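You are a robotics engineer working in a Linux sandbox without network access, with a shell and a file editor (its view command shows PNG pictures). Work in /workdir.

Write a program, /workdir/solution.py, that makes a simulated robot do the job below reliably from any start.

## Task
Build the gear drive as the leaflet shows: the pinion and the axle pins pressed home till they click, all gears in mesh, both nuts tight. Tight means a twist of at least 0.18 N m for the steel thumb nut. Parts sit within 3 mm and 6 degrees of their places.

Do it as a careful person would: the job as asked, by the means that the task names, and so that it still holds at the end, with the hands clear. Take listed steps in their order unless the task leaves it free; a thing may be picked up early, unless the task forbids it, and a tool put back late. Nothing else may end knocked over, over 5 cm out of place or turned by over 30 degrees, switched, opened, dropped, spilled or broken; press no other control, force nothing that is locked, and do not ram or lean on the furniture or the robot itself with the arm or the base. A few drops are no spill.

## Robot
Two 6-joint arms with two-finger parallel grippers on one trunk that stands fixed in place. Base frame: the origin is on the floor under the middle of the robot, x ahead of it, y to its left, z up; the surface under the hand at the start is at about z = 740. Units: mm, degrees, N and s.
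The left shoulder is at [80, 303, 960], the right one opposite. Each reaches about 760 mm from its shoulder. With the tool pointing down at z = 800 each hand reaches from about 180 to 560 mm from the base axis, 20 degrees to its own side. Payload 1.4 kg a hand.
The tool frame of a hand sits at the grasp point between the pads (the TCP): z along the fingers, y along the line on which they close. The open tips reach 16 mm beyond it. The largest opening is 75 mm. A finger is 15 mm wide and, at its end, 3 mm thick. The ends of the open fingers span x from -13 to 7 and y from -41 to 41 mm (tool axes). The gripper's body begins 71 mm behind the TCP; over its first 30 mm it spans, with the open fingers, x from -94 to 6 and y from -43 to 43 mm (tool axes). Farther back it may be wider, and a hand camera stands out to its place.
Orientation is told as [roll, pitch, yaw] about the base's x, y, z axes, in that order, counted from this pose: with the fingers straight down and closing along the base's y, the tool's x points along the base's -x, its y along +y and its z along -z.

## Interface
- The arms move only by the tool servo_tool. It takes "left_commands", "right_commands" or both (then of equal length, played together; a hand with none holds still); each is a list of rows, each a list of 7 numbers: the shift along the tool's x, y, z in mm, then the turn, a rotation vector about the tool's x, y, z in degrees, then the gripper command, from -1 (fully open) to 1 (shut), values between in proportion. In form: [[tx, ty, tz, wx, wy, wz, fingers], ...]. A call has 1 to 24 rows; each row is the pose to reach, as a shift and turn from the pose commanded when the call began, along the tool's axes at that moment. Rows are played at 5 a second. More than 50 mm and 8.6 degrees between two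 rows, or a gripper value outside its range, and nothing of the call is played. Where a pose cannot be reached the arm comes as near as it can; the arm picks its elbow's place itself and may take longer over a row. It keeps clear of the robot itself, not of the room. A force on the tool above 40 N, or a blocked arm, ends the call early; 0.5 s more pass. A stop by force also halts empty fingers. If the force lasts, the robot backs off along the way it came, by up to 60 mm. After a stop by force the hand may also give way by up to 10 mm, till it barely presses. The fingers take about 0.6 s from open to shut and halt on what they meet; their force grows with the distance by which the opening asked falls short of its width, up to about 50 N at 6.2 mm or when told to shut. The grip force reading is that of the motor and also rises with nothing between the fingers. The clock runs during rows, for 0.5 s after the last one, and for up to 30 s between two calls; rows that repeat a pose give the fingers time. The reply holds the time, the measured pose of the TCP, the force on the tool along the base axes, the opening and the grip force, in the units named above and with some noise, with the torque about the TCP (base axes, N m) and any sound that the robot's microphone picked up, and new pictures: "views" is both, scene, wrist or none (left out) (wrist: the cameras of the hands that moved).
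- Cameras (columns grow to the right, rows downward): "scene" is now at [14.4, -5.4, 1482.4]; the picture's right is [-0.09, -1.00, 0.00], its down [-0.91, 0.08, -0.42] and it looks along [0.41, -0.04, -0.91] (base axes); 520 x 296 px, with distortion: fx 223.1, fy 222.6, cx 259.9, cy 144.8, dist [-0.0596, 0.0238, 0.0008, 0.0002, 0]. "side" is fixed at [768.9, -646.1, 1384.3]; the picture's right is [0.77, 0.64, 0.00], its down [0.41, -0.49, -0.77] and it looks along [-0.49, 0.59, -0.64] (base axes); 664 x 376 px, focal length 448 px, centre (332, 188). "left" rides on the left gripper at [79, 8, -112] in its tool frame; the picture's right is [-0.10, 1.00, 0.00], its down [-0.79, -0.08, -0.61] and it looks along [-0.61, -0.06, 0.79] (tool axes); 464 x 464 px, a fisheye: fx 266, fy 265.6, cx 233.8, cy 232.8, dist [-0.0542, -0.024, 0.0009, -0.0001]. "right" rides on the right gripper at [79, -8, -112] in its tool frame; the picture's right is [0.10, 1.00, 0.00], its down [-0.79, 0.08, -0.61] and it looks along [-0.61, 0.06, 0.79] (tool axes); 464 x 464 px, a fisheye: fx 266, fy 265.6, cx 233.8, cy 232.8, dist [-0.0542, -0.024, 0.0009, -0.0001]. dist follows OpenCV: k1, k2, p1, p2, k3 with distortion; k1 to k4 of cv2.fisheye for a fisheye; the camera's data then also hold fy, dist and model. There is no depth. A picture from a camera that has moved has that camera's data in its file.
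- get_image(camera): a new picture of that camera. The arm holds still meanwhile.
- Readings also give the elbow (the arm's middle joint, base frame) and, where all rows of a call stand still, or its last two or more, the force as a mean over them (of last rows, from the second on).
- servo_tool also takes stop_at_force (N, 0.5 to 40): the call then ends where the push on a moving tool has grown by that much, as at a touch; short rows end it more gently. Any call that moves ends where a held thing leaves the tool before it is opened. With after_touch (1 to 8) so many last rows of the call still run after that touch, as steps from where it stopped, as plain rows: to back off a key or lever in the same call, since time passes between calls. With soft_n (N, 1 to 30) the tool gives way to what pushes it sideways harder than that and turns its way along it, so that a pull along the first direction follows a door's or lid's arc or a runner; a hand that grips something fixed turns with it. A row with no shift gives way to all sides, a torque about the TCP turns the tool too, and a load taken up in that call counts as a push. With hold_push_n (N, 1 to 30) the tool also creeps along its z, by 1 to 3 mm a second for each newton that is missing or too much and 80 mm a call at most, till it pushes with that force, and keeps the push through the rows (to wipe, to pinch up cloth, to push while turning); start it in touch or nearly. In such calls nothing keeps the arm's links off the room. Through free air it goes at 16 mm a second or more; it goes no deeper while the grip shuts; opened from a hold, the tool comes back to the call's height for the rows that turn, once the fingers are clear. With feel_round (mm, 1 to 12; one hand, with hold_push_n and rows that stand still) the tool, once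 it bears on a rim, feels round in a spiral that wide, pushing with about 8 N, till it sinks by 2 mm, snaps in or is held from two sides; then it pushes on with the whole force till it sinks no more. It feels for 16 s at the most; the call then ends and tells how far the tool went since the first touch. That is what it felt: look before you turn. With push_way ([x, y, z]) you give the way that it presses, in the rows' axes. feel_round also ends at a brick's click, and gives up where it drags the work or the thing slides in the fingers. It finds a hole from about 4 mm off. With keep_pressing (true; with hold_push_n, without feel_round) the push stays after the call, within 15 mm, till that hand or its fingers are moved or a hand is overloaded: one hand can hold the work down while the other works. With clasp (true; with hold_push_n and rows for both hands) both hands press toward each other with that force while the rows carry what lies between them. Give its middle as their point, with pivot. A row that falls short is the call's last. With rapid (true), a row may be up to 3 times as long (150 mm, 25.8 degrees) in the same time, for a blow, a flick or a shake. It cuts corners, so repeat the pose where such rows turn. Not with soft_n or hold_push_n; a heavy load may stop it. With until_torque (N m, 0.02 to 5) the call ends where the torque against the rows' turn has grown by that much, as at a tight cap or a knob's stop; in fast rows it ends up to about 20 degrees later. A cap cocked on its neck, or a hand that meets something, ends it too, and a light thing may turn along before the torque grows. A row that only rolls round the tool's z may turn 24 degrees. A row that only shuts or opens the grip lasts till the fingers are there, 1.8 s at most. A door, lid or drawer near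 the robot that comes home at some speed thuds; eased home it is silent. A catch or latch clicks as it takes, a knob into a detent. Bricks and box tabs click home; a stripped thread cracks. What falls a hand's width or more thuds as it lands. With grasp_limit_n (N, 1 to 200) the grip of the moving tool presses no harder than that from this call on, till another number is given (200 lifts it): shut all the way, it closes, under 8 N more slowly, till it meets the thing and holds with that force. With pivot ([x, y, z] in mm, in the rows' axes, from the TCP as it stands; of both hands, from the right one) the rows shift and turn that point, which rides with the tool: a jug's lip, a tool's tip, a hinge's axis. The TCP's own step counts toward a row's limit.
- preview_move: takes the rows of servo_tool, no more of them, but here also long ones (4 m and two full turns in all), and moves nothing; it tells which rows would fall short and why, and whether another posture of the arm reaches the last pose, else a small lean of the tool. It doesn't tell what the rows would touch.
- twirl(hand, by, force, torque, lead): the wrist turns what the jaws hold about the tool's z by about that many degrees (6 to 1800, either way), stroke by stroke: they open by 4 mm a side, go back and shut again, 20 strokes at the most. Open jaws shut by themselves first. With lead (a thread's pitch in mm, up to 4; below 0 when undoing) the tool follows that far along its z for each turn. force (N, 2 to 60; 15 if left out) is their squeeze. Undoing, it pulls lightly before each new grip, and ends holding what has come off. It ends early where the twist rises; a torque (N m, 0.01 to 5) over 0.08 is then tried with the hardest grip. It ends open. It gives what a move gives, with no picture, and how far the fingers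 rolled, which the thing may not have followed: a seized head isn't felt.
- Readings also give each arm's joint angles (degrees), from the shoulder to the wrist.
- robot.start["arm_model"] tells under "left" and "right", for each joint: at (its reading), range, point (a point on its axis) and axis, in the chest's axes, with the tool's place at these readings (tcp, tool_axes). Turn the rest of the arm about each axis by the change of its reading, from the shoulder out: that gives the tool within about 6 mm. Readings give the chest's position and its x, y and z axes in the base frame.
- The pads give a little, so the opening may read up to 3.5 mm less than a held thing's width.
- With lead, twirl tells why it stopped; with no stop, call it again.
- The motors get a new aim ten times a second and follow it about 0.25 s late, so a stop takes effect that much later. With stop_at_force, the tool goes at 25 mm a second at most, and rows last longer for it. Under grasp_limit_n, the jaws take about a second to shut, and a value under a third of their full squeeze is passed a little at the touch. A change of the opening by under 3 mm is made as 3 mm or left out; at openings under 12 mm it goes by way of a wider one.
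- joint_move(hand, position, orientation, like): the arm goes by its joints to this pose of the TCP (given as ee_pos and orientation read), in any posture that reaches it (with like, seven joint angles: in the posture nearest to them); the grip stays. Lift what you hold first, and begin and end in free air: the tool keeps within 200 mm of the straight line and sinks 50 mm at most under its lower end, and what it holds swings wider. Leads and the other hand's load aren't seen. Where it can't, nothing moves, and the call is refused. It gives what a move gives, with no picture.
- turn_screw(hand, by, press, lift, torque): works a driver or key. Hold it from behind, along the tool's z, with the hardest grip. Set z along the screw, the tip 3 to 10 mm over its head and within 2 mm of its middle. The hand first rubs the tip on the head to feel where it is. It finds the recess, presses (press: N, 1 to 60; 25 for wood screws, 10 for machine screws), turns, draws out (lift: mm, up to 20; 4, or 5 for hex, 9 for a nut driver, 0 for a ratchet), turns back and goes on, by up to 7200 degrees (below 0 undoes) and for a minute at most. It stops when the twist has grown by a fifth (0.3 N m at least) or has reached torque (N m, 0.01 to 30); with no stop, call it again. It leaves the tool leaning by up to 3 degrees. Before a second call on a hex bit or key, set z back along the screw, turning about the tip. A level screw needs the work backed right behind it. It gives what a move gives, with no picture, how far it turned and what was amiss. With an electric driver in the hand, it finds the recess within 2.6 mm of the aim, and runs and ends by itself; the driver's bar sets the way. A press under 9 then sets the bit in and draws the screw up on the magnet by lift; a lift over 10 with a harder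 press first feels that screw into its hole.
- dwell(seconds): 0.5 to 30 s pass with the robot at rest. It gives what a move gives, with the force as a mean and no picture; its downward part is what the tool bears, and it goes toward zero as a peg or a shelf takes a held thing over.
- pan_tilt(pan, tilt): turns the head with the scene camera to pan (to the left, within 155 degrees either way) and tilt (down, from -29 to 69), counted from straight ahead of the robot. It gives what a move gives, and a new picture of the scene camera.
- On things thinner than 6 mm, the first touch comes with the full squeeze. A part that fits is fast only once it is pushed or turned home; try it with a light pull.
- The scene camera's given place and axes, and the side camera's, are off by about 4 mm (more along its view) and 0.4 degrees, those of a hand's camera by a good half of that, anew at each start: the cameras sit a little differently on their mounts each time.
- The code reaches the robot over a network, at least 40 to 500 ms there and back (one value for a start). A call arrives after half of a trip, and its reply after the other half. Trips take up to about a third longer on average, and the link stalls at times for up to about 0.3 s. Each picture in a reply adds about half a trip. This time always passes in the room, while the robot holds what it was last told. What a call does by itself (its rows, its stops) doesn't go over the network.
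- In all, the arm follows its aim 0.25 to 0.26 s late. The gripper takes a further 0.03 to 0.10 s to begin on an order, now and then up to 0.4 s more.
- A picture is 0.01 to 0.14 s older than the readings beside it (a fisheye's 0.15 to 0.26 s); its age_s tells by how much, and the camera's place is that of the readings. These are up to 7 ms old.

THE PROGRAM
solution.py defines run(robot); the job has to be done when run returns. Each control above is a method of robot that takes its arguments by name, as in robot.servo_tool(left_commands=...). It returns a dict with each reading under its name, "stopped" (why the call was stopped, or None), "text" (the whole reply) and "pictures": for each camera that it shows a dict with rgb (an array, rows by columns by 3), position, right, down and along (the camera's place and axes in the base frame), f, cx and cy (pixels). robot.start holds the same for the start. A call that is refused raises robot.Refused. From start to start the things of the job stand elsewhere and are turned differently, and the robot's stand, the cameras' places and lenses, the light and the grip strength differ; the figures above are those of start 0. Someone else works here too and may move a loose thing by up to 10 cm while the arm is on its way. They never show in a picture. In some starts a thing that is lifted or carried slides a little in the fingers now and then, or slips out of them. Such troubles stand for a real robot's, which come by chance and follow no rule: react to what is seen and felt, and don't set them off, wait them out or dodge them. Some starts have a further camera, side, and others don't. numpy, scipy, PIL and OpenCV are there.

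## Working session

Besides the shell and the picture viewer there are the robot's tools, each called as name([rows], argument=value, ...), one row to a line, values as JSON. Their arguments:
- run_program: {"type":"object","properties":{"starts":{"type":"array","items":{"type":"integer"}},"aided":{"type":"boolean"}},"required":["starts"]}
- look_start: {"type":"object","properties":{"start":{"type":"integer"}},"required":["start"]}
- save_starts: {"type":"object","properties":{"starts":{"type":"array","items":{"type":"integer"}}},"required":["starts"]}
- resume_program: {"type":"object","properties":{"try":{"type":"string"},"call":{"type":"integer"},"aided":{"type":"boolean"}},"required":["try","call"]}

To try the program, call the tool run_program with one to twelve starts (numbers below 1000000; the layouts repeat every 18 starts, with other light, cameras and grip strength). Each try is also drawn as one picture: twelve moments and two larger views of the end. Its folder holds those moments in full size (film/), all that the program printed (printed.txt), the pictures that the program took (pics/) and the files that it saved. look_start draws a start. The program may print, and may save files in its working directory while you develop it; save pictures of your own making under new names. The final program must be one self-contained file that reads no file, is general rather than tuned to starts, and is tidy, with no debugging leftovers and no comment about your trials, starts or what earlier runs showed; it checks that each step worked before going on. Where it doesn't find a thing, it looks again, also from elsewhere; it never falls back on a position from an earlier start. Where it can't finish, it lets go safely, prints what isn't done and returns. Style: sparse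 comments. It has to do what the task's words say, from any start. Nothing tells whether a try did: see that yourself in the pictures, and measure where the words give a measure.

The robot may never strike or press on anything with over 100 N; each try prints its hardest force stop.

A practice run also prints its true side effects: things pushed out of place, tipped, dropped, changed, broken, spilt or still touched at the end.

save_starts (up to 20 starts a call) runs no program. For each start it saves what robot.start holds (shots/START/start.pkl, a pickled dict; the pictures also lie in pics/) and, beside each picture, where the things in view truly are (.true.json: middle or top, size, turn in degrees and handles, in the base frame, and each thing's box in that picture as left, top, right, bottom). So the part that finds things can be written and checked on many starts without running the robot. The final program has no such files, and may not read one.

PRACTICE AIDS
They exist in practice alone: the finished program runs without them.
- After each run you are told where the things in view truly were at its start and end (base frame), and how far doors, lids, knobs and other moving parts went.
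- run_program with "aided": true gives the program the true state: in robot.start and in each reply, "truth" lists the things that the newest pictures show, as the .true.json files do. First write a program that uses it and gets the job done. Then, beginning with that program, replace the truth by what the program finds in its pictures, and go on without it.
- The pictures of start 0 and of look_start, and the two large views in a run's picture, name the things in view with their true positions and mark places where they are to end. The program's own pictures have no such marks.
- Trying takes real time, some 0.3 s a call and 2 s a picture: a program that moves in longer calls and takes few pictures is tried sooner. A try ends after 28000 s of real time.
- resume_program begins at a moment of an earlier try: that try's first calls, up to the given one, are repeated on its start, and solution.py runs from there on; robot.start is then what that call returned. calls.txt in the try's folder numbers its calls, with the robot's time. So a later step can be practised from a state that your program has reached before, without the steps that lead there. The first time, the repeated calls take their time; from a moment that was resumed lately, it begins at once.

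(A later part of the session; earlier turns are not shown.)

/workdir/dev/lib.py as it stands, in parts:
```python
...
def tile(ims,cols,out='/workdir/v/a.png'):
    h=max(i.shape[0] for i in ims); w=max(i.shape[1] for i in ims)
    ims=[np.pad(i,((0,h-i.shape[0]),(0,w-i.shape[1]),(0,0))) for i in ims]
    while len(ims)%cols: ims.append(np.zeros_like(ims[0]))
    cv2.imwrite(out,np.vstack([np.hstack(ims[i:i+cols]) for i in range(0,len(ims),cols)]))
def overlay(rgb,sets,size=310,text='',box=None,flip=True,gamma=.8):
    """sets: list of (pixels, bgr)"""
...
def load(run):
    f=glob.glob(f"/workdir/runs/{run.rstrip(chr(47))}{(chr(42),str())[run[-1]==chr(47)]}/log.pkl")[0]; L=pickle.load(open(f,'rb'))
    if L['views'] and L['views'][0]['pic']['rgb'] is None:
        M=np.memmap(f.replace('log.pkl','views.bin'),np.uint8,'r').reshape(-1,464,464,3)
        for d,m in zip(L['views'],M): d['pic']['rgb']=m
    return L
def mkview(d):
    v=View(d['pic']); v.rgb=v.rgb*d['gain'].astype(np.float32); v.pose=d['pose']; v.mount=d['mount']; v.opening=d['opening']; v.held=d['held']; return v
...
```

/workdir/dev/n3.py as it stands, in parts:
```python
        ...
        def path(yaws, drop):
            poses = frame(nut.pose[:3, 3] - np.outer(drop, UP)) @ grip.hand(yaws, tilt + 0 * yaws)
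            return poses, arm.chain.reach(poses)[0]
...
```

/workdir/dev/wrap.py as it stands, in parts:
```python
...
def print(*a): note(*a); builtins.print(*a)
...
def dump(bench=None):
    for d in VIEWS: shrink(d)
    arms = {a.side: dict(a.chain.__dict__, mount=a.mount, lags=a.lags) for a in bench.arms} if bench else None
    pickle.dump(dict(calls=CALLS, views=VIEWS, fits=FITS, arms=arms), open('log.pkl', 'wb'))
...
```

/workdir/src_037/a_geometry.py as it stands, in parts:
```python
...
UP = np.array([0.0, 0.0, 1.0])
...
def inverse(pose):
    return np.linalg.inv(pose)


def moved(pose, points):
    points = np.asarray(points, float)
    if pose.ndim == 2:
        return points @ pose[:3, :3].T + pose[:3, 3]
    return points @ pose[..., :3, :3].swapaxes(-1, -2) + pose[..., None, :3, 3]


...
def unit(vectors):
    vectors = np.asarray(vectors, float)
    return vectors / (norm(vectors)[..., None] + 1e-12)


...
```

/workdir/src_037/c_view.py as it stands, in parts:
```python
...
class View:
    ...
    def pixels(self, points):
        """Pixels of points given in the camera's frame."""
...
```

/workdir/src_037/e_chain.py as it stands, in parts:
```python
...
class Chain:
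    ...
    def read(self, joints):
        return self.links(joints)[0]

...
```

run_program(starts=[11,1,6,14,17,9])

```text
start 11: the program ran to its end; ended at 656 s after 279 calls; force stops 0; side effects: none; picture: runs/041_start11/film.png
truly, at the start (base frame, mm): red gear motor middle [466.0, -348.0, 767.0], turned 2.0 degrees; yellow spacer middle [405.0, 176.0, 755.0], turned -24.0 degrees; yellow gear middle [389.0, 340.0, 765.0], turned 9.0 degrees; orange spacer middle [655.0, 334.0, 759.0], turned -30.0 degrees; orange gear middle [638.0, 171.0, 761.0], turned 112.0 degrees; blue spacer middle [510.0, 412.0, 763.0], turned -116.0 degrees; blue gear middle [532.0, 290.0, 757.0], turned -110.0 degrees; black sleeve middle [613.0, 381.0, 779.0], turned -93.0 degrees; black sleeve middle [468.0, 385.0, 779.0], turned 38.0 degrees; bridge bar middle [370.0, 40.0, 764.0], turned -90.0 degrees; white pinion middle [364.0, -131.0, 758.0], turned 3.0 degrees; axle pin middle [490.0, -160.0, 783.0], turned -90.0 degrees; axle pin middle [490.0, -210.0, 783.0], turned -90.0 degrees; axle pin middle [490.0, -260.0, 783.0], turned -90.0 degrees; steel thumb nut middle [393.0, -330.0, 755.0], turned -114.0 degrees; steel thumb nut middle [628.0, 4.0, 755.0], turned 41.0 degrees
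truly, at the end (base frame, mm): red gear motor middle [489.0, -21.0, 779.0], turned -89.0 degrees; yellow spacer middle [405.0, 176.0, 755.0], turned -24.0 degrees; yellow gear middle [389.0, 340.0, 765.0], turned 9.0 degrees; orange spacer middle [655.0, 334.0, 759.0], turned -30.0 degrees; orange gear middle [638.0, 171.0, 761.0], turned 112.0 degrees; blue spacer middle [510.0, 412.0, 763.0], turned -116.0 degrees; blue gear middle [532.0, 290.0, 757.0], turned -110.0 degrees; black sleeve middle [613.0, 381.0, 779.0], turned -93.0 degrees; black sleeve middle [468.0, 385.0, 779.0], turned 38.0 degrees; bridge bar middle [370.0, 40.0, 764.0], turned -90.0 degrees; white pinion middle [489.0, 5.0, 796.0], turned -62.0 degrees; axle pin middle [490.0, 41.0, 795.0], turned -25.0 degrees; axle pin middle [490.0, 77.0, 795.0], turned -29.0 degrees; axle pin middle [490.0, 114.0, 795.0], turned -64.0 degrees; steel thumb nut middle [393.0, -330.0, 755.0], turned -114.0 degrees; steel thumb nut middle [628.0, 4.0, 755.0], turned 41.0 degrees

start 1: the program ran to its end; ended at 747 s after 295 calls; force stops 0; side effects: none; picture: runs/041_start1/film.png
truly, at the start (base frame, mm): red gear motor middle [647.0, -79.0, 767.0], turned -163.0 degrees; yellow spacer middle [566.0, 335.0, 755.0], turned 145.0 degrees; yellow gear middle [525.0, 278.0, 765.0], turned -90.0 degrees; orange spacer middle [328.0, 133.0, 759.0], turned 78.0 degrees; orange gear middle [374.0, 362.0, 761.0], turned 59.0 degrees; blue spacer middle [399.0, 263.0, 763.0], turned 95.0 degrees; blue gear middle [618.0, 284.0, 757.0], turned -5.0 degrees; black sleeve middle [598.0, 73.0, 779.0], turned 131.0 degrees; black sleeve middle [467.0, 276.0, 779.0], turned -106.0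 degrees; bridge bar middle [370.0, -10.0, 764.0], turned -90.0 degrees; white pinion middle [489.0, -354.0, 758.0], turned -33.0 degrees; axle pin middle [490.0, -210.0, 783.0], turned -90.0 degrees; axle pin middle [490.0, -260.0, 783.0], turned -90.0 degrees; axle pin middle [490.0, -310.0, 783.0], turned -90.0 degrees; steel thumb nut middle [645.0, -226.0, 755.0], turned 63.0 degrees; steel thumb nut middle [420.0, -339.0, 755.0], turned -21.0 degrees
truly, at the end (base frame, mm): red gear motor middle [490.0, -71.0, 779.0], turned -90.0 degrees; yellow spacer middle [566.0, 335.0, 755.0], turned 145.0 degrees; yellow gear middle [525.0, 278.0, 765.0], turned -90.0 degrees; orange spacer middle [328.0, 133.0, 759.0], turned 78.0 degrees; orange gear middle [374.0, 362.0, 761.0], turned 59.0 degrees; blue spacer middle [399.0, 263.0, 763.0], turned 95.0 degrees; blue gear middle [618.0, 284.0, 757.0], turned -5.0 degrees; black sleeve middle [598.0, 73.0, 779.0], turned 131.0 degrees; black sleeve middle [467.0, 276.0, 779.0], turned -106.0 degrees; bridge bar middle [370.0, -10.0, 764.0], turned -90.0 degrees; white pinion middle [490.0, -45.0, 796.0], turned -48.0 degrees; axle pin middle [490.0, -210.0, 783.0], turned -90.0 degrees; axle pin middle [490.0, -260.0, 783.0], turned -90.0 degrees; axle pin middle [490.0, -10.0, 795.0], turned 30.0 degrees; steel thumb nut middle [645.0, -226.0, 755.0], turned 63.0 degrees; steel thumb nut middle [420.0, -339.0, 755.0], turned -21.0 degrees

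start 6: the program ran to its end; ended at 1143 s after 462 calls; force stops 0; side effects: none; picture: runs/041_start6/film.png
truly, at the start (base frame, mm): red gear motor middle [504.0, -21.0, 767.0], turned 110.0 degrees; yellow spacer middle [505.0, 340.0, 755.0], turned -31.0 degrees; yellow gear middle [409.0, 347.0, 765.0], turned -84.0 degrees; orange spacer middle [324.0, 35.0, 759.0], turned -71.0 degrees; orange gear middle [304.0, 355.0, 761.0], turned -118.0 degrees; blue spacer middle [521.0, 111.0, 763.0], turned -137.0 degrees; blue gear middle [542.0, 248.0, 757.0], turned -77.0 degrees; black sleeve middle [224.0, 178.0, 779.0], turned -17.0 degrees; black sleeve middle [303.0, 198.0, 779.0], turned 95.0 degrees; bridge bar middle [270.0, -10.0, 764.0], turned -90.0 degrees; white pinion middle [465.0, -119.0, 758.0], turned -32.0 degrees; axle pin middle [390.0, -210.0, 783.0], turned -90.0 degrees; axle pin middle [390.0, -260.0, 783.0], turned -90.0 degrees; axle pin middle [390.0, -310.0, 783.0], turned -90.0 degrees; steel thumb nut middle [326.0, -188.0, 755.0], turned 78.0 degrees; steel thumb nut middle [266.0, -376.0, 755.0], turned 106.0 degrees
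truly, at the end (base frame, mm): red gear motor middle [390.0, -72.0, 779.0], turned -85.0 degrees; yellow spacer middle [505.0, 340.0, 755.0], turned -31.0 degrees; yellow gear middle [409.0, 347.0, 765.0], turned -84.0 degrees; orange spacer middle [324.0, 35.0, 759.0], turned -71.0 degrees; orange gear middle [304.0, 355.0, 761.0], turned -118.0 degrees; blue spacer middle [521.0, 111.0, 763.0], turned -137.0 degrees; blue gear middle [542.0, 248.0, 757.0], turned -77.0 degrees; black sleeve middle [224.0, 178.0, 779.0], turned -17.0 degrees; black sleeve middle [303.0, 198.0, 779.0], turned 95.0 degrees; bridge bar middle [270.0, -10.0, 764.0], turned -90.0 degrees; white pinion middle [388.0, -46.0, 796.0], turned -118.0 degrees; axle pin middle [390.0, -210.0, 783.0], turned -90.0 degrees; axle pin middle [390.0, 27.0, 795.0], turned -22.0 degrees; axle pin middle [390.0, -10.0, 795.0], turned -156.0 degrees; steel thumb nut middle [326.0, -188.0, 755.0], turned 78.0 degrees; steel thumb nut middle [266.0, -376.0, 755.0], turned 106.0 degrees

start 14: the program ran to its end; ended at 1150 s after 437 calls; force stops 0; side effects: none; picture: runs/041_start14/film.png
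truly, at the start (base frame, mm): red gear motor middle [578.0, -220.0, 767.0], turned 51.0 degrees; yellow spacer middle [495.0, 141.0, 755.0], turned -159.0 degrees; yellow gear middle [391.0, 294.0, 765.0], turned -53.0 degrees; orange spacer middle [529.0, 223.0, 759.0], turned -73.0 degrees; orange gear middle [576.0, -50.0, 761.0], turned 41.0 degrees; blue spacer middle [365.0, -3.0, 763.0], turned -111.0 degrees; blue gear middle [389.0, 186.0, 757.0], turned -6.0 degrees; black sleeve middle [551.0, 132.0, 779.0], turned -99.0 degrees; black sleeve middle [397.0, 101.0, 779.0], turned 9.0 degrees; bridge bar middle [320.0, -60.0, 764.0], turned -90.0 degrees; white pinion middle [398.0, -262.0, 758.0], turned 144.0 degrees; axle pin middle [440.0, -260.0, 783.0], turned -90.0 degrees; axle pin middle [440.0, -310.0, 783.0], turned -90.0 degrees; axle pin middle [440.0, -360.0, 783.0], turned -90.0 degrees; steel thumb nut middle [627.0, -341.0, 755.0], turned -93.0 degrees; steel thumb nut middle [327.0, -380.0, 755.0], turned 19.0 degrees
truly, at the end (base frame, mm): red gear motor middle [440.0, -121.0, 779.0], turned -90.0 degrees; yellow spacer middle [495.0, 141.0, 755.0], turned -159.0 degrees; yellow gear middle [391.0, 294.0, 765.0], turned -53.0 degrees; orange spacer middle [529.0, 223.0, 759.0], turned -73.0 degrees; orange gear middle [576.0, -50.0, 761.0], turned 41.0 degrees; blue spacer middle [365.0, -3.0, 763.0], turned -111.0 degrees; blue gear middle [389.0, 186.0, 757.0], turned -6.0 degrees; black sleeve middle [551.0, 132.0, 779.0], turned -99.0 degrees; black sleeve middle [397.0, 101.0, 779.0], turned 9.0 degrees; bridge bar middle [320.0, -60.0, 764.0], turned -90.0 degrees; white pinion middle [440.0, -96.0, 796.0], turned 124.0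 degrees; axle pin middle [440.0, -60.0, 795.0], turned -105.0 degrees; axle pin middle [440.0, 14.0, 795.0], turned -88.0 degrees; axle pin middle [440.0, -23.0, 795.0], turned 80.0 degrees; steel thumb nut middle [627.0, -341.0, 755.0], turned -93.0 degrees; steel thumb nut middle [327.0, -380.0, 755.0], turned 19.0 degrees

start 17: the program ran to its end; ended at 1050 s after 403 calls; force stops 0; side effects: none; picture: runs/041_start17/film.png
truly, at the start (base frame, mm): red gear motor middle [461.0, -461.0, 767.0], turned -66.0 degrees; yellow spacer middle [234.0, 211.0, 755.0], turned -7.0 degrees; yellow gear middle [312.0, 321.0, 765.0], turned -78.0 degrees; orange spacer middle [550.0, 142.0, 759.0], turned -159.0 degrees; orange gear middle [397.0, 164.0, 761.0], turned 89.0 degrees; blue spacer middle [397.0, 272.0, 763.0], turned 62.0 degrees; blue gear middle [550.0, 264.0, 757.0], turned -154.0 degrees; black sleeve middle [502.0, 106.0, 779.0], turned -123.0 degrees; black sleeve middle [505.0, 159.0, 779.0], turned 34.0 degrees; bridge bar middle [270.0, -60.0, 764.0], turned -90.0 degrees; white pinion middle [581.0, -352.0, 758.0], turned 118.0 degrees; axle pin middle [390.0, -260.0, 783.0], turned -90.0 degrees; axle pin middle [390.0, -310.0, 783.0], turned -90.0 degrees; axle pin middle [390.0, -360.0, 783.0], turned -90.0 degrees; steel thumb nut middle [462.0, -224.0, 755.0], turned 12.0 degrees; steel thumb nut middle [564.0, -278.0, 755.0], turned -73.0 degrees
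truly, at the end (base frame, mm): red gear motor middle [390.0, -121.0, 779.0], turned -91.0 degrees; yellow spacer middle [234.0, 211.0, 755.0], turned -7.0 degrees; yellow gear middle [312.0, 321.0, 765.0], turned -78.0 degrees; orange spacer middle [550.0, 142.0, 759.0], turned -159.0 degrees; orange gear middle [397.0, 164.0, 761.0], turned 89.0 degrees; blue spacer middle [397.0, 272.0, 763.0], turned 62.0 degrees; blue gear middle [550.0, 264.0, 757.0], turned -154.0 degrees; black sleeve middle [502.0, 106.0, 779.0], turned -123.0 degrees; black sleeve middle [505.0, 159.0, 779.0], turned 34.0 degrees; bridge bar middle [270.0, -60.0, 764.0], turned -90.0 degrees; white pinion middle [390.0, -96.0, 796.0], turned -122.0 degrees; axle pin middle [390.0, -60.0, 795.0], turned -75.0 degrees; axle pin middle [390.0, 14.0, 795.0], turned 115.0 degrees; axle pin middle [390.0, -23.0, 795.0], turned -15.0 degrees; steel thumb nut middle [462.0, -224.0, 755.0], turned 12.0 degrees; steel thumb nut middle [564.0, -278.0, 755.0], turned -73.0 degrees

start 9: the program ran to its end; ended at 469 s after 188 calls; force stops 0; side effects: none; picture: runs/041_start9/film.png
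truly, at the start (base frame, mm): red gear motor middle [271.0, -174.0, 767.0], turned -21.0 degrees; yellow spacer middle [523.0, 192.0, 755.0], turned 40.0 degrees; yellow gear middle [522.0, 107.0, 765.0], turned 69.0 degrees; orange spacer middle [312.0, 51.0, 759.0], turned -32.0 degrees; orange gear middle [361.0, 253.0, 761.0], turned -101.0 degrees; blue spacer middle [352.0, 391.0, 763.0], turned -141.0 degrees; blue gear middle [420.0, 392.0, 757.0], turned -125.0 degrees; black sleeve middle [506.0, 302.0, 779.0], turned 95.0 degrees; black sleeve middle [418.0, 291.0, 779.0], turned -66.0 degrees; bridge bar middle [270.0, 40.0, 764.0], turned -90.0 degrees; white pinion middle [528.0, -284.0, 758.0], turned -111.0 degrees; axle pin middle [390.0, -160.0, 783.0], turned -90.0 degrees; axle pin middle [390.0, -210.0, 783.0], turned -90.0 degrees; axle pin middle [390.0, -260.0, 783.0], turned -90.0 degrees; steel thumb nut middle [334.0, -258.0, 755.0], turned -60.0 degrees; steel thumb nut middle [475.0, -13.0, 755.0], turned -151.0 degrees
truly, at the end (base frame, mm): red gear motor middle [390.0, -21.0, 779.0], turned -91.0 degrees; yellow spacer middle [523.0, 192.0, 755.0], turned 40.0 degrees; yellow gear middle [522.0, 107.0, 765.0], turned 69.0 degrees; orange spacer middle [312.0, 51.0, 759.0], turned -32.0 degrees; orange gear middle [361.0, 253.0, 761.0], turned -101.0 degrees; blue spacer middle [352.0, 391.0, 763.0], turned -141.0 degrees; blue gear middle [420.0, 392.0, 757.0], turned -125.0 degrees; black sleeve middle [506.0, 302.0, 779.0], turned 95.0 degrees; black sleeve middle [418.0, 291.0, 779.0], turned -66.0 degrees; bridge bar middle [270.0, 40.0, 764.0], turned -90.0 degrees; white pinion middle [391.0, 4.0, 796.0], turned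 -52.0 degrees; axle pin middle [390.0, 41.0, 795.0], turned -23.0 degrees; axle pin middle [390.0, -210.0, 783.0], turned -90.0 degrees; axle pin middle [390.0, -260.0, 783.0], turned -90.0 degrees; steel thumb nut middle [334.0, -258.0, 755.0], turned -60.0 degrees; steel thumb nut middle [475.0, -13.0, 755.0], turned -151.0 degrees
```

```bash
cd /workdir; for s in 11 1 6 14 17 9; do echo == $s; grep -v "fit v" runs/041_start$s/log.txt | sed 's/np.float64//g; s/array//g; s/\(\.[0-9][0-9]\)[0-9]*/\1/g; s/  */ /g' | cut -c1-120 | sed -n '/practice drop/,$p' | grep -v "holder\|blob\| grip \|home\|inspect" ; done; echo; grep -v "fit v" runs/041_start6/log.txt | sed 's/  */ /g' | cut -c1-130 | sed -n '/STEP the motor/,/STEP axle pin 1/p'
```

```text
== 11
 [233] TROUBLE the right arm was stopped: practice drop
 [245] plan True 68.76 right 150 33
 [270] insert 0 [-0.65 0.55] -3.33 0.39 [ 0.59 -0.53 3.01]
 [272] heard: snap
== 1
 [187] TROUBLE the right arm was stopped: practice drop
 [235] stray 0.56 (([190.67, 15.13, 4. ]), ([-0.43, -0.9 , 0.01]))
 [235] plan False 42.14 right 0.0 -52.0
 [248] set down 0.0 [ 175. -132. 0.] 52.04
 [266] plan True 28.68 right 180 -16
 [286] insert 0 [-0.07 0.61] -4.96 0.53 [-0.07 -0.74 3.3 ]
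 [288] heard: snap
== 6
 [418] TROUBLE the left arm was stopped: practice drop
 [437] plan True 9.33 left 120 0
 [454] insert 0 [-0.09 0.59] -4.24 0.19 [ 0.33 -0.78 3.14]
 [456] heard: snap
== 14
 [224] TROUBLE the right arm was stopped: practice drop
 [275] stray 0.3 False
 [306] stray 0.3 False
 [336] stray 0.3 False
 [344] stray 0.37 (([-145.54, 224.27, 4. ]), ([1. , 0.06, 0.01]))
 [353] stray 0.37 (([-145.54, 224.27, 4. ]), ([1. , 0.06, 0.01]))
 [353] plan False inf None 0 0
 [353] TROUBLE there is no way to take the axle pin to its place
 [410] plan True 25.45 right 105 16
 [429] insert 0 [ 0.19 -0.47] -6.05 0.2 [-0.05 0.43 2.43]
 [431] heard: snap
== 17
 [204] TROUBLE the right arm was stopped: practice drop
 [252] stray 0.46 (([233.67, 2.87, 4.77]), ([-0.92, 0.4 , -0.01]))
 [264] stray 0.47 (([234.11, 2.39, 4.1 ]), ([-0.92, 0.4 , -0. ]))
 [264] plan False 201.96 right 0.0 92.0
 [276] set down 90.0 [ 35. 132. 4.] 2.18
 [331] stray 0.57 (([ 33.11, 131.74, 4.19]), ([-0.87, -0.5 , -0. ]))
 [340] stray 0.57 (([ 33.11, 131.74, 4.19]), ([-0.87, -0.5 , -0. ]))
 [340] plan False 31.15 left 0.0 -52.0
 [354] set down 0.0 [-175. -33. 0.] 52.45
 [376] plan True 7.43 left 90 0
 [395] insert 0 [-0.14 0.44] -4.42 0.18 [0.29 0.36 3.91]
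 [397] heard: snap
== 9
 [138] TROUBLE the right arm was stopped: practice drop
 [151] plan True 11.49 right 135 0
 [172] insert 0 [-0.94 2.35] 0.67 0.82 [-2.28 0.48 8.58]
 [179] insert 1 [ 0.19 -0.64] -5.65 0.17 [ 1.3 -0.2 1.65]
 [181] heard: snap

STEP the motor 154.3 61
 [61] plan True 49.81 right 180 -16
 [72] grip 0 [-0.65 0.23 2.35] [-0.12 0.9 0.06]
 [85] insert 0 [-0.5 -0.08] -7.7 0.25 [0.3 0.77 2.82]
 [86] home [0.07 0.09 0.06] 0.16 [ 2.22 -1.53 -0.2 ] 
 [86] home [0.07 0.09 0.06] 0.16 [ 2.22 -1.53 -0.2 ] 
 [90] inspect [ 0.16 -0.43 -0.2 ] 0.19 0.84
STEP the pinion 225.6 90
 [90] plan True 11.5 right 180 0
 [98] grip 0 [ 0.9 0.05 -2. ] [-0.14 -0.44 0.74]
 [108] insert 0 [-0.17 -1.05] -8.07 0.08 [-0.17 0.35 3.15]
 [111] heard: snap
 [111] home [ 0.23 -1.42 0.81] 0.14 [-0.01 -0.37 17.78] snap
 [115] inspect [ 0.02 -0.09 -0.79] -69.3 0.81
 [117] inspect [ 0.05 -0.6 -0.39] 0.48 0.94
STEP axle pin 1 276.8 117
```

```bash
cd /workdir && grep -v "fit v" runs/041_start6/log.txt | sed 's/np.float64//g; s/array//g; s/\(\.[0-9][0-9]\)[0-9]*/\1/g; s/  */ /g' | cut -c1-140 | sed -n '/STEP axle pin 1/,/practice drop/p'; grep -v "fit v" runs/041_start14/log.txt | sed 's/np.float64//g; s/array//g; s/\(\.[0-9][0-9]\)[0-9]*/\1/g; s/  */ /g' | cut -c1-140 | grep holder
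```

```text
STEP axle pin 1 276.8 117
 [117] plan True 6.08 right 75 0
 [123] grip 0 [ 0.62 -0.31 -0.87] [-0.22 0.7 0.89]
 [140] insert 0 [-1.79 -2.33] 8.88 0.88 [ 2.01 -0.11 13.38]
 [140] felt 8.88 [ 0.05 -0.63 -0.08 -0. -0.03 -0. ]
 [147] insert 1 [-2.82 -1.69] -0.57 0.51 [-0.83 1.29 10.28]
 [152] insert 2 [2.39 2.78] -10.61 0.66 [0. 0.32 0.57]
 [158] home [ 8.46 -26.98 -47.5 ] 5.34 [-4.08 -2.01 16.87] 
 [162] inspect [-0. -0. -0.] -0.0 0.0
 [164] inspect [-0.46 0.16 12.37] 0.0 0.33
 [166] inspect [0.04 0.16 0.59] 0.0 0.32
 [176] holder [250.45 -0.1 ] [(0.10), (0.26), (0.04), (0.06)]
 [206] blob 0.42 [27.66 32.08 15.61]
 [215] stray 0.46 (([27.11, 34.91, 15.54]), ([-0.38, -0.93, 0.01]))
 [215] blob 0.22 [-334.91 189.09 4.27]
 [215] plan False inf None 0 0
 [215] TROUBLE there is no way to take the axle pin to its place
 [228] holder [250.45 -0.1 ] [(0.12), (0.20), (0.09), (0.06)]
 [254] blob 0.33 [ -5.01 -26.59 3.24]
 [263] stray 0.36 (([27.02, 31.29, 16.07]), ([-0.41, -0.91, -0.01]))
 [263] blob 0.24 [-334.45 187.97 4.38]
 [275] stray 0.36 (([27.02, 31.29, 16.07]), ([-0.41, -0.91, -0.01]))
 [275] blob 0 [-112. 0.7 23.12]
 [275] plan False 228.0 right 180.0 92.0
 [285] grip 0 [ 0.66 -0.5 -1.32] [ 0.28 -0.08 0.78]
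 [289] set down 89.92 [ 35. 132. 4.] 2.82
 [306] holder [250.45 -0.1 ] [(0.27), (0.07), (0.32), (0.27)]
 [333] blob 0.61 [ 31.93 132.99 4. ]
 [343] stray 0.57 (([ 30.68, 131.37, 4. ]), ([-0.49, -0.87, 0. ]))
 [343] blob 0.25 [-333.84 187.16 4. ]
 [343] plan False 34.41 left 0.0 -52.0
 [351] grip 0 [ 0.93 -0.05 -0.53] [0.22 0.31 0.9 ]
 [356] set down 0.0 [-140. -99. 0.] 51.63
 [373] holder [250.45 -0.1 ] [(0.23), (0.07), (0.29), (0.06)]
 [379] plan True 6.06 right 135 0
 [387] grip 0 [ 0.46 -0.09 0.29] [0. 0.36 0.54]
 [397] insert 0 [-0.13 -0.47] -2.67 0.2 [0.35 0.26 4.16]
 [399] heard: snap
 [399] home [-0.08 -1.04 1.9 ] 0.18 [ 0.4 -0.36 13.63] snap
 [403] inspect [-0.04 0.08 -0.28] -0.0 0.75
STEP axle pin 2 1009.5 403
 [403] plan True 6.15 left 0 0
 [412] grip 0 [-0.08 0.66 -0.42] [-0.1 0.02 0.82]
 [418] TROUBLE the left arm was stopped: practice drop
 [211] holder [200.12 0. ] [(0.12), (0.35), (0.04), (0.05)]
 [211] holder [301.59 -0.06] [(0.15), (0.07), (0.27), (0.05)]
 [211] holder [250.24 -0.12] [(0.61), (0.58), (0.68), (0.80)]
 [237] holder [200.12 0. ] [(0.10), (0.31), (0.51), (0.11)]
 [237] holder [301.59 -0.06] [(0.23), (0.38), (0.09), (0.06)]
 [237] holder [250.46 0.42] [(0.21), (0.27), (0.42), (0.24)]
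 [364] holder [200.12 0. ] [(0.12), (0.31), (0.20), (0.05)]
 [364] holder [301.59 -0.06] [(0.11), (0.05), (0.28), (0.05)]
 [364] holder [250.46 0.42] [(0.12), (0.04), (0.23), (0.25)]
```

```bash
cd /workdir && sed -n '/STEP axle pin 1/,/\[158\] home/p' runs/041_start6/log.txt | sed 's/  */ /g' | cut -c1-150 | grep -v "sight_plate\|refine axle\| measure" | head -70; cat dev/vw.py; python3 dev/vw.py 041_start6/ 124 160 70
```

```text
STEP axle pin 1 276.8 117
 [117] plan True 6.08 right 75 0
 fit v39 refine 103/103 [-0.29 -0.19 -0.02 -0.01 -0. 0. ] sd [0.46 0.23 0.68 0.2 0.2 3. ]
 fit v39 refine 103/103 [-0.01 1.09 0. -0. 0. -0. ] sd [0.23 0.15 0.68 0.2 0.2 3. ]
 fit v39 refine 84/165 [-0.91 1.39 0.15 0. 0.01 -0. ] sd [0.27 0.18 0.69 0.2 0.2 3. ]
 fit v39 refine 85/165 [-0.88 1.38 0.13 0. 0.01 0. ] sd [0.27 0.18 0.69 0.2 0.2 3. ]
 fit v39 refine 61/165 [-0.09 1.02 -0.01 -0. 0.01 -0.01] sd [0.29 0.2 0.69 0.2 0.2 3. ]
 fit v39 refine 86/165 [-0.9 1.39 0.14 0. 0.01 0. ] sd [0.27 0.18 0.69 0.2 0.2 3. ]
 fit v39 refine 84/165 [-0.92 1.39 0.15 0. 0.01 -0. ] sd [0.26 0.18 0.69 0.2 0.2 3. ]
 fit v39 refine 29/165 [-0.59 -2.5 -0.02 0. -0. -0. ] sd [0.37 0.42 0.69 0.2 0.2 3. ]
 fit v39 refine 101/120 [ 0.31 0.08 0.1 -0.02 0.01 -0. ] sd [0.17 0.35 0.67 0.19 0.18 3. ]
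 fit v39 refine 95/109 [-0.6 0.13 0.07 -0.02 0. -0. ] sd [0.31 0.34 0.67 0.19 0.19 3. ]
 fit v39 refine 90/109 [ 0.19 -0.12 0.06 -0.02 -0.01 -0. ] sd [0.22 0.36 0.67 0.19 0.18 3. ]
 [123] grip 0 [ 0.62 -0.31 -0.87] [-0.22 0.7 0.89]
 fit v41 refine 81/109 [-0.14 0.16 0.12 0.02 0.08 0. ] sd [0.34 0.21 0.46 0.29 0.25 3. ]
 fit v42 refine 21/55 [-0.09 0.03 -0.3 -0.01 0.1 0. ] sd [0.45 0.22 0.89 0.28 0.55 1.5 ]
 fit v42 refine 22/55 [-0.07 0.02 -0.26 -0.02 0.07 0. ] sd [0.45 0.22 0.86 0.27 0.55 1.5 ]
 fit v42 refine 21/55 [-0.07 0.02 -0.26 -0.02 0.07 0. ] sd [0.45 0.22 0.87 0.27 0.55 1.5 ]
 fit v42 refine 21/55 [-0.09 0.01 -0.31 -0.02 0.09 0. ] sd [0.45 0.22 0.87 0.27 0.55 1.5 ]
 fit v43 refine 25/55 [-0.21 -0.01 -0.62 -0. 0.23 0. ] sd [0.43 0.22 0.81 0.27 0.51 1.5 ]
 fit v43 refine 26/55 [-0.2 -0.01 -0.6 -0. 0.22 -0. ] sd [0.43 0.23 0.82 0.27 0.51 1.5 ]
 fit v43 refine 24/55 [-0.19 0.01 -0.57 -0.01 0.2 0. ] sd [0.43 0.23 0.85 0.28 0.53 1.5 ]
 fit v43 refine 25/55 [-0.21 -0.02 -0.61 -0. 0.24 -0. ] sd [0.43 0.23 0.82 0.27 0.51 1.5 ]
 fit v44 refine 12/52 [ 0.05 -0.13 0.21 -0.04 0.01 0. ] sd [0.47 0.25 0.92 0.28 0.6 1.5 ]
 fit v44 refine 12/52 [ 0.04 -0.12 0.18 -0.04 0.01 0. ] sd [0.47 0.25 0.92 0.28 0.6 1.5 ]
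 fit v44 refine 12/52 [ 0.05 -0.13 0.2 -0.04 0.01 0. ] sd [0.47 0.25 0.92 0.28 0.6 1.5 ]
 fit v44 refine 10/53 [ 0.04 -0.14 0.18 -0.04 0.01 0. ] sd [0.47 0.24 0.9 0.28 0.6 1.5 ]
 [140] insert 0 [-1.79 -2.33] 8.88 0.88 [ 2.01 -0.11 13.38]
 fit v45 refine 36/63 [-0.61 -0.17 -0.08 -0.02 -0. -0. ] sd [0.33 0.18 0.39 0.25 0.59 1.5 ]
 fit v45 refine 36/63 [-0.6 -0.18 -0.08 -0.03 -0.01 -0. ] sd [0.33 0.17 0.39 0.25 0.59 1.5 ]
 fit v45 refine 36/63 [-0.61 -0.18 -0.08 -0.03 -0.01 -0. ] sd [0.33 0.17 0.39 0.25 0.59 1.5 ]
 fit v45 refine 35/63 [-0.64 -0.18 -0.08 -0.02 -0. -0. ] sd [0.33 0.18 0.39 0.25 0.59 1.5 ]
 [140] felt 8.88 [ 0.05 -0.63 -0.08 -0. -0.03 -0. ]
 fit v46 refine 35/63 [ 0.04 0.01 -0.05 0.02 0.03 0. ] sd [0.43 0.18 0.64 0.27 0.6 1.5 ]
 fit v46 refine 35/63 [ 0.04 0.01 -0.04 0.03 0.03 0. ] sd [0.43 0.18 0.64 0.27 0.6 1.5 ]
 fit v46 refine 35/63 [ 0.05 0.01 -0.04 0.03 0.03 -0. ] sd [0.43 0.18 0.64 0.27 0.6 1.5 ]
 fit v46 refine 35/63 [ 0.04 0.01 -0.05 0.03 0.03 -0. ] sd [0.43 0.18 0.64 0.27 0.6 1.5 ]
 [147] insert 1 [-2.82 -1.69] -0.57 0.51 [-0.83 1.29 10.28]
 fit v47 refine 41/63 [ 0.05 -0.05 -0.05 -0.02 -0. -0. ] sd [0.43 0.18 0.64 0.27 0.59 1.5 ]
 [152] insert 2 [2.39 2.78] -10.61 0.66 [0. 0.32 0.57]
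 [158] home [ 8.46 -26.98 -47.5 ] 5.34 [-4.08 -2.01 16.87] 
exec(open('/workdir/dev/lib.py').read())
# vw.py run call0 call1 [zoom]: the views between two calls, with the last refine fit
L=load(sys.argv[1]); a,b=map(int,sys.argv[2:4]); z=float(sys.argv[4]) if len(sys.argv)>4 else 150; ims=[]
for n,d in enumerate(L['views']):
    if a<=d['call']<=b:
        F=[f for f in L['fits'] if f['n']==n and f['who']=='refine' and len(f['px'])] if len(sys.argv)>5 else []
        sets=[s for f in F[-1:] for s in ((f['px'][f['hits']],(0,255,0)),(f['px'][~f['hits']],(0,0,255)))]
        ims.append(overlay(d['pic']['rgb']*d['gain'],sets,box=(232,232 if z>200 else 225,z),text=f"v{n} c{d['call']} {d['side'][0]} {d['opening']:.1f}",flip=False))
tile(ims[:12],4)
```

View /workdir/v/a.png

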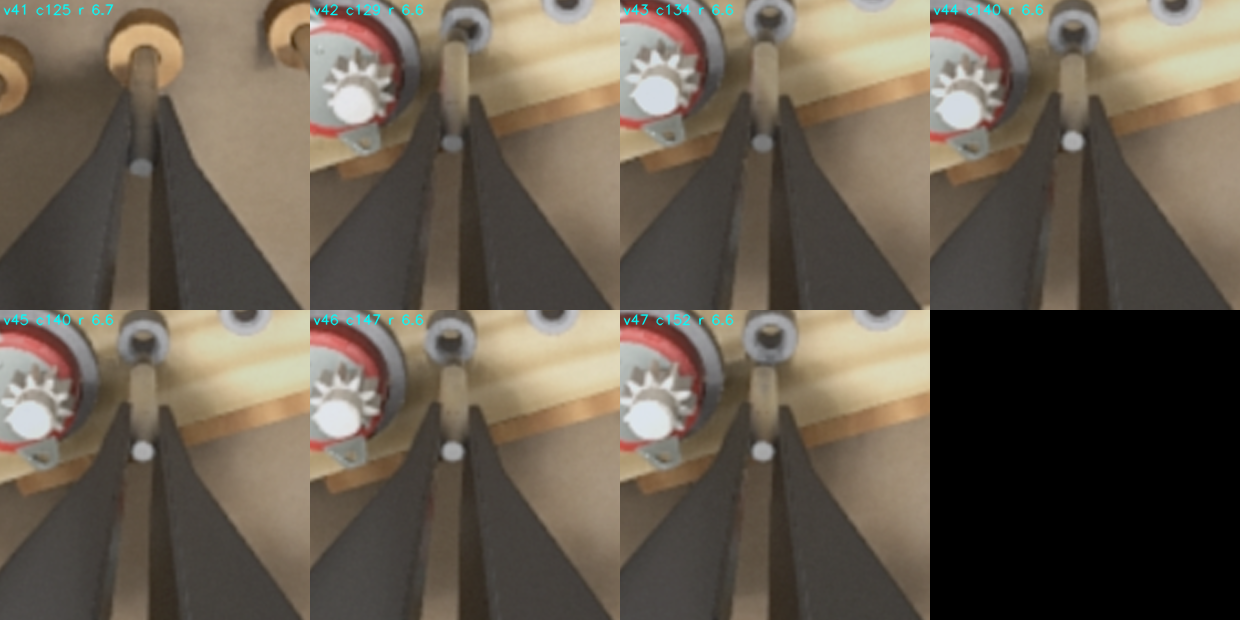

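```bash
cd /workdir && cat src/b_edges.py | sed -n 1,80p | grep -v '^$' | head -75; sed -n '/^def fit(/,/^$^/p' src/c_view.py | head -90; ls dev/*.py | tr '\n' ' '
```

```text
# ---------------------------------------------------------------- edge models
# An edge point is a row of 12: place, tangent, outward way, and the colour step
# from outside to inside (zero where any step will do).
ANY = (0, 0, 0)
LIGHT = (0.45, 0.45, 0.45)
DARK = (-0.45, -0.45, -0.45)
PALE = (0, 1, 0)
GREY = (-1.3, -0.3, 1.8)
RED = (0.6, -0.9, 0)
YELLOW = (0.2, 0.6, -1)
ORANGE = (0.9, -0.3, -0.8)
BLUE = (-0.8, 0, 0.8)
WOOD = (1.2, 0, -0.8)
TEAL = (-1.2, 0.4, 0.4)
def edge_rows(places, tangents, outward, step):
    places = np.asarray(places, float)
    return np.hstack([np.broadcast_to(np.asarray(a, float), places.shape)
                      for a in (places, tangents, outward, step)])
def arc(centre, radius, step=ANY, first=0, last=360, gap=1.2):
    count = max(5, int(radius * np.radians(last - first) / gap))
    out = radial(first + (np.arange(count) + 0.5) * (last - first) / count)
    return edge_rows(np.array(centre) + radius * out, np.cross(UP, out), out, step)
def line(a, b, outward, step=ANY, gap=2.0):
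    a, b = np.array(a, float), np.array(b, float)
    count = max(1, int(norm(b - a) / gap))
    return edge_rows(a + np.outer((np.arange(count) + 0.5) / count, b - a), unit(b - a), outward, step)
def outline(corners, height, step=ANY, gap=2.0):
    """The edges along corners that run counterclockwise."""
    corners = np.c_[corners, np.full(len(corners), height)]
    ways = np.diff(corners, axis=0)
    counts = np.maximum(norm(ways) // gap, 1).astype(int)
    side = np.repeat(np.arange(len(ways)), counts)
    shares = (np.arange(len(side)) - (np.cumsum(counts) - counts)[side] + 0.5) / counts[side]
    tangents = unit(ways)[side]
    return edge_rows(corners[side] + shares[:, None] * ways[side], tangents, np.cross(tangents, UP), step)
def facing(edges, eye):
    return ((eye - edges[:, :3]) * edges[:, 6:9]).sum(1) > 0
def top_rim(edges, eye, crease=LIGHT):
    """A top's outline: where its wall shows, it is only a crease."""
    edges[facing(edges, eye), 9:] = crease
    return edges
def flanks(centre, radius, foot, top, eye, step):
    way = eye[:2] - centre
    half = np.degrees(np.arccos(min(1, radius / norm(way))))
    middle = np.degrees(np.arctan2(way[1], way[0]))
    return np.vstack([line(np.r_[centre, foot] + radius * out, np.r_[centre, top] + radius * out, out, step, 1.2)
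                      for out in radial(middle + np.array([-half, half]))])
def drum(centre, radius, foot, top, eye, step, crease=LIGHT):
    low = arc((*centre, foot), radius, step)
    return np.vstack([top_rim(arc((*centre, top), radius, step), eye, crease), low[facing(low, eye)],
                      flanks(centre, radius, foot, top, eye, step)])
def cog(teeth, radius, foot, top, eye, step):
    """A toothed wheel; ten teeth have a tooth on the x axis, more have a gap there."""
    profile = [(radius - 3.6, -2.0, 0), (radius, -0.6, 0), (radius, 0.6, 0), (radius - 3.6, 2.0, 0)]
    corners = moved(spin((np.arange(teeth + 1) + 0.5 * (teeth > 10)) * 360 / teeth), profile).reshape(-1, 3)
    rim = outline(corners[:4 * teeth + 1, :2], top, step)
    low = rim - np.r_[(top - foot) * UP, np.zeros(9)]
    toward = (unit(low[:, :2]) * unit(eye[:2] - low[:, :2])).sum(1) > 0.5
    return np.vstack([top_rim(rim, eye), low[toward & facing(low, eye) & (norm(low[:, :2]) > radius - 1)]])
def fit(view, model, place, cov, start=None, reach=None, margin=1.5):
    """Moves a model till its edges lie on the picture's.

    place(values) is the model's pose in the camera's frame; the values are
    expected near zero with covariance cov. One more unknown, the width that
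    blur adds to every shape, is fitted along with them.
    """
    count = len(cov)
    values = np.r_[np.zeros(count) if start is None else start, 0.0]
    prior = np.diag(np.r_[np.zeros(count), 0.2 ** -2])
    prior[:count, :count] = np.linalg.inv(cov)
    nudges = np.vstack([np.zeros(count), 1e-3 * np.eye(count)])
    if reach is None:
        pose = place(values[:count])
        points = model(inverse(pose)[:3, 3], True)[:, :3]
        tried = view.pixels(moved(place(values[:count] + np.vstack([nudges[0], np.linalg.cholesky(cov).T])), points))
        reach = np.clip(2 * np.median(norm(norm(tried[1:] - tried[0]).T)), 3, 35) if len(points) else 3
    for reach in [*np.geomspace(reach, 2, 2 + int(2.2 * np.log(reach / 2))), 2]:
        pose = place(values[:count])
        edges = model(inverse(pose)[:3, 3], reach > 5)
        edges = edges[view.shows(moved(pose, edges[:, :3]), margin)]
        if len(edges) < 6:
            return Fit(np.zeros(count), cov, edges, np.zeros(len(edges)))
        pixels, along, out = (view.pixels(moved(pose, edges[:, :3] + 0.1 * way))
                              for way in (0, edges[:, 3:6], edges[:, 6:9]))
        normals = unit(along - pixels)[:, ::-1] * (-1, 1)
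        normals *= np.where(((out - pixels) * normals).sum(1) < 0, -1, 1)[:, None]
        shift, strength = probe(view, pixels, normals, edges[:, 9:], reach, np.clip(reach / 4, 1, 4))
        goal = (pixels * normals).sum(1) + shift
        trust = np.where(strength > 4, np.minimum(strength / 20, 1), 0)
        for scale in (0.7 * reach, 0.4 * reach, max(0.25 * reach, 0.5)):
            tried = (view.pixels(moved(place(values[:count] + nudges), edges[:, :3])) * normals).sum(2)
            miss = tried[0] + values[count] - goal
            slopes = np.c_[(tried[1:] - tried[0]).T / 1e-3, np.ones(len(miss))]
            weight = trust / (1 + (miss / scale) ** 2) ** 2 / (2 * scale) ** 2
            precision = slopes.T @ (slopes * weight[:, None]) + prior
            values = values - np.linalg.solve(precision, slopes.T @ (weight * miss) + prior @ values)
    return Fit(values[:count], np.linalg.inv(precision)[:count, :count], edges, trust * (abs(miss) < 0.8))
dev/c1.py dev/c2.py dev/c3.py dev/c4.py dev/c5.py dev/cl.py dev/core0.py dev/d1.py dev/e1.py dev/e2.py dev/e3.py dev/e4.py dev/e5.py dev/e6.py dev/explore_base.py dev/geo0.py dev/ins.py dev/kin0.py dev/ld.py dev/lib.py dev/n1.py dev/n2.py dev/n3.py dev/p1.py dev/pl2.py dev/pl3.py dev/plans.py dev/sheet.py dev/show.py dev/sl.py dev/sub.py dev/t1.py dev/t10.py dev/t11.py dev/t12.py dev/t13.py dev/t14.py dev/t15.py dev/t16.py dev/t17.py dev/t18.py dev/t19.py dev/t2.py dev/t20.py dev/t21.py dev/t22.py dev/t23.py dev/t24.py dev/t25.py dev/t26.py dev/t27.py dev/t28.py dev/t29.py dev/t3.py dev/t30.py dev/t31.py dev/t32.py dev/t33.py dev/t34.py dev/t35.py dev/t36.py dev/t37.py dev/t38.py dev/t39.py dev/t4.py dev/t40.py dev/t41.py dev/t42.py dev/t43.py dev/t44.py dev/t5.py dev/t6.py dev/t7.py dev/t8.py dev/t9.py dev/vf.py dev/vh.py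 dev/vo.py dev/vw.py dev/wrap.py dev/x1.py dev/x10.py dev/x11.py dev/x12.py dev/x13.py dev/x14.py dev/x15.py dev/x2.py dev/x3.py dev/x4.py dev/x5.py dev/x6.py dev/x7.py dev/x8.py dev/x9.py 
```

```bash
cd /workdir && cat > dev/t45.py <<'E'
exec(open('/workdir/dev/lib.py').read())
import os
rows=[]
for f in sorted(glob.glob('/workdir/runs/0[34][0-9]_start*/log.pkl')):
    run=f.split('/')[3]
    if int(run[:3])<33 or os.path.getsize(f)==0: continue
    try: L=load(run+'/')
    except Exception as e: continue
    prev=None; k=0
    for n,d in enumerate(L['views']):
        h=d.get('held')
        pin=bool(h) and len(h[0][1])==1 and h[0][1][0][2]==4 and h[0][1][0][4]==69
        if pin and prev is None: k+=1; prev=n
        if not pin: prev=None
        if pin: rows.append(dict(run=run,k=k,n=n,call=d['call'],d={a:(dict(b,rgb=np.array(b['rgb'])) if a=='pic' else b) for a,b in d.items() if a in('pic','gain','pose','mount','opening','held','side')}))
    del L
print(len(rows)); pickle.dump(rows,open('/workdir/v/pins.pkl','wb'))
E
python3 dev/t45.py; ls -la v/pins.pkl
```

```text
251
-rw-r--r-- 1 agent agent 162365280 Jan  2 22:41 v/pins.pkl
```

```bash
cd /workdir && cat > dev/t46.py <<'E'
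exec(open('/workdir/dev/lib.py').read())
rows=pickle.load(open('/workdir/v/pins.pkl','rb')); G={}
for r in rows: G.setdefault((r['run'],r['k']),[]).append(r)
print(len(G)); ims=[]; a=int(sys.argv[1])
for key,R in list(G.items())[a:a+42]:
    r=R[min(1,len(R)-1)]; v=mkview(r['d']); pose=inverse(v.mount)@R[0]['d']['held'][0][0]; eye=inverse(pose)[:3,3]; f=4*unit(eye*(1,1,0))
    P=v.pixels(moved(pose,[(0,0,69),f+13.9*UP,(0,0,0)])); c=(P[0]+P[2])/2
    im=overlay(v.rgb,[(P+(9,0),(0,255,0))],size=300,box=(*c,52),flip=False)[:,105:195].copy()
    cv2.putText(im,f"{key[0][1:3]}_{key[0][9:]}.{key[1]} {len(R)}",(1,294),0,.38,(255,255,0),1,cv2.LINE_AA); ims.append(im)
tile(ims,14)
E
python3 dev/t46.py 50
```

```text
79
```

View /workdir/v/a.png

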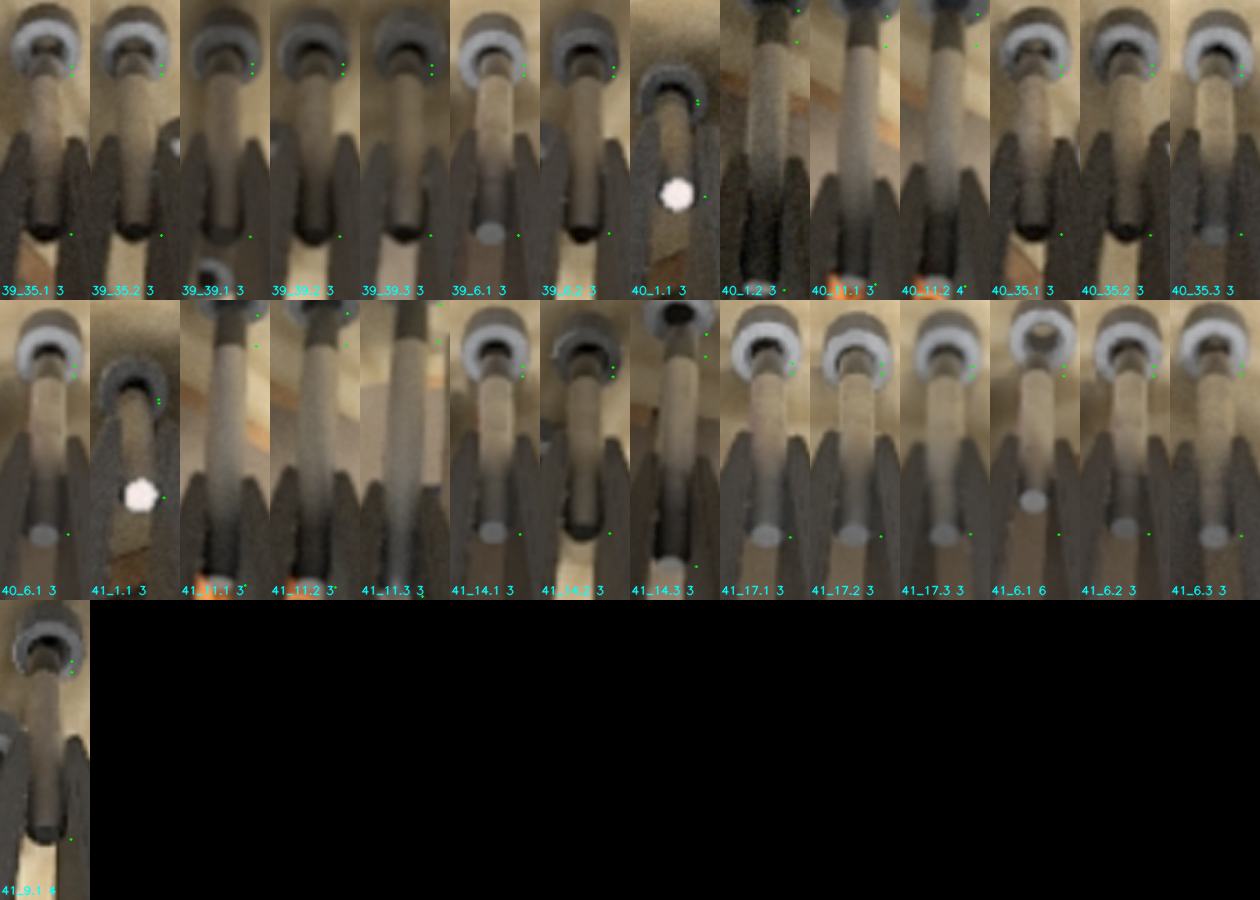

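```bash
cd /workdir && cat > dev/t47.py <<'E'
import glob,re,numpy as np
np.set_printoptions(suppress=True,precision=1,linewidth=150)
ok=[];
for f in sorted(glob.glob('/workdir/runs/0[34][0-9]_start*/log.txt')):
    run=f.split('/')[3]
    if int(run[:3])<31: continue
    step='';seq=[]
    lines=[l for l in open(f) if ' fit v' not in l]
    for i,l in enumerate(lines):
        if l.startswith('STEP'): step=l
        if 'pin ' in step and 'axle' in step and ' insert ' in l:
            v=[float(x) for x in re.findall(r'-?\d+\.?\d*',l)]
            nxt=''.join(lines[i+1:i+3])
            if 'home' in nxt:
                good='snap' in nxt
                if good: ok.append((v[4],v[-1],v[1]))
                if not good or v[4]<-8 or v[1]>0: print(run,step[5:15],good,v[1:])
            elif v[4]>1.8 or v[4]<-1.8: print('     ',run,step[5:15],'-',v[1:])
ok=np.array(ok); print(len(ok),np.percentile(ok[:,0],[0,2,10,50,90,100]),np.percentile(ok[:,1],[0,2,10,50,90,100]))
E
python3 dev/t47.py
```

```text
035_start19 axle pin 1 True [1.0, 0.13, 0.72, -4.75, 0.3, 0.63, -0.64, 2.45]
035_start19 axle pin 3 True [2.0, 0.11, -0.13, -3.52, 0.16, -1.71, 2.17, 1.39]
035_start20 axle pin 2 True [1.0, -0.05, 0.55, -2.99, 0.19, 0.63, -0.96, 2.46]
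035_start20 axle pin 3 True [0.0, -0.06, -0.15, -8.09, 0.11, -0.84, 0.23, 5.07]
037_start26 axle pin 1 True [0.0, -0.41, 0.18, -8.39, 0.14, -0.39, 0.37, 4.34]
      037_start26 axle pin 3 - [2.0, -0.03, 1.46, 1.87, 0.08, -1.05, -5.96, 12.32]
037_start26 axle pin 3 False [3.0, 1.68, 5.82, 0.39, 1.56, -0.51, -2.13, 5.5]
037_start26 axle pin 3 False [4.0, 1.97, 8.08, -5.55, 1.42, -0.16, -0.29, 2.33]
037_start35 axle pin 3 False [0.0, 0.21, 0.36, -6.89, 0.08, -0.37, -0.06, 0.74]
      039_start26 axle pin 3 - [0.0, 2.03, 7.61, 2.07, 1.96, -0.74, -3.3, 6.64]
      039_start26 axle pin 3 - [2.0, 3.37, 8.14, 1.86, 1.62, -0.55, -2.94, 7.91]
039_start26 axle pin 3 True [6.0, -0.19, -1.33, -6.55, 0.2, 0.13, -1.54, 3.64]
040_start11 axle pin 2 True [1.0, 0.1, -0.81, -4.3, 0.14, 0.24, 0.06, 4.65]
      041_start6 axle pin 1 - [0.0, -1.79, -2.33, 8.88, 0.88, 2.01, -0.11, 13.38]
041_start6 axle pin 1 False [1.0, -2.82, -1.69, -0.57, 0.51, -0.83, 1.29, 10.28]
041_start6 axle pin 1 False [2.0, 2.39, 2.78, -10.61, 0.66, 0.0, 0.32, 0.57]
041_start9 axle pin 1 True [1.0, 0.19, -0.64, -5.65, 0.17, 1.3, -0.2, 1.65]
75 [-8.4 -8.  -6.7 -4.  -3.  -1.9] [0.2 0.8 1.8 3.1 4.3 7.7]
```

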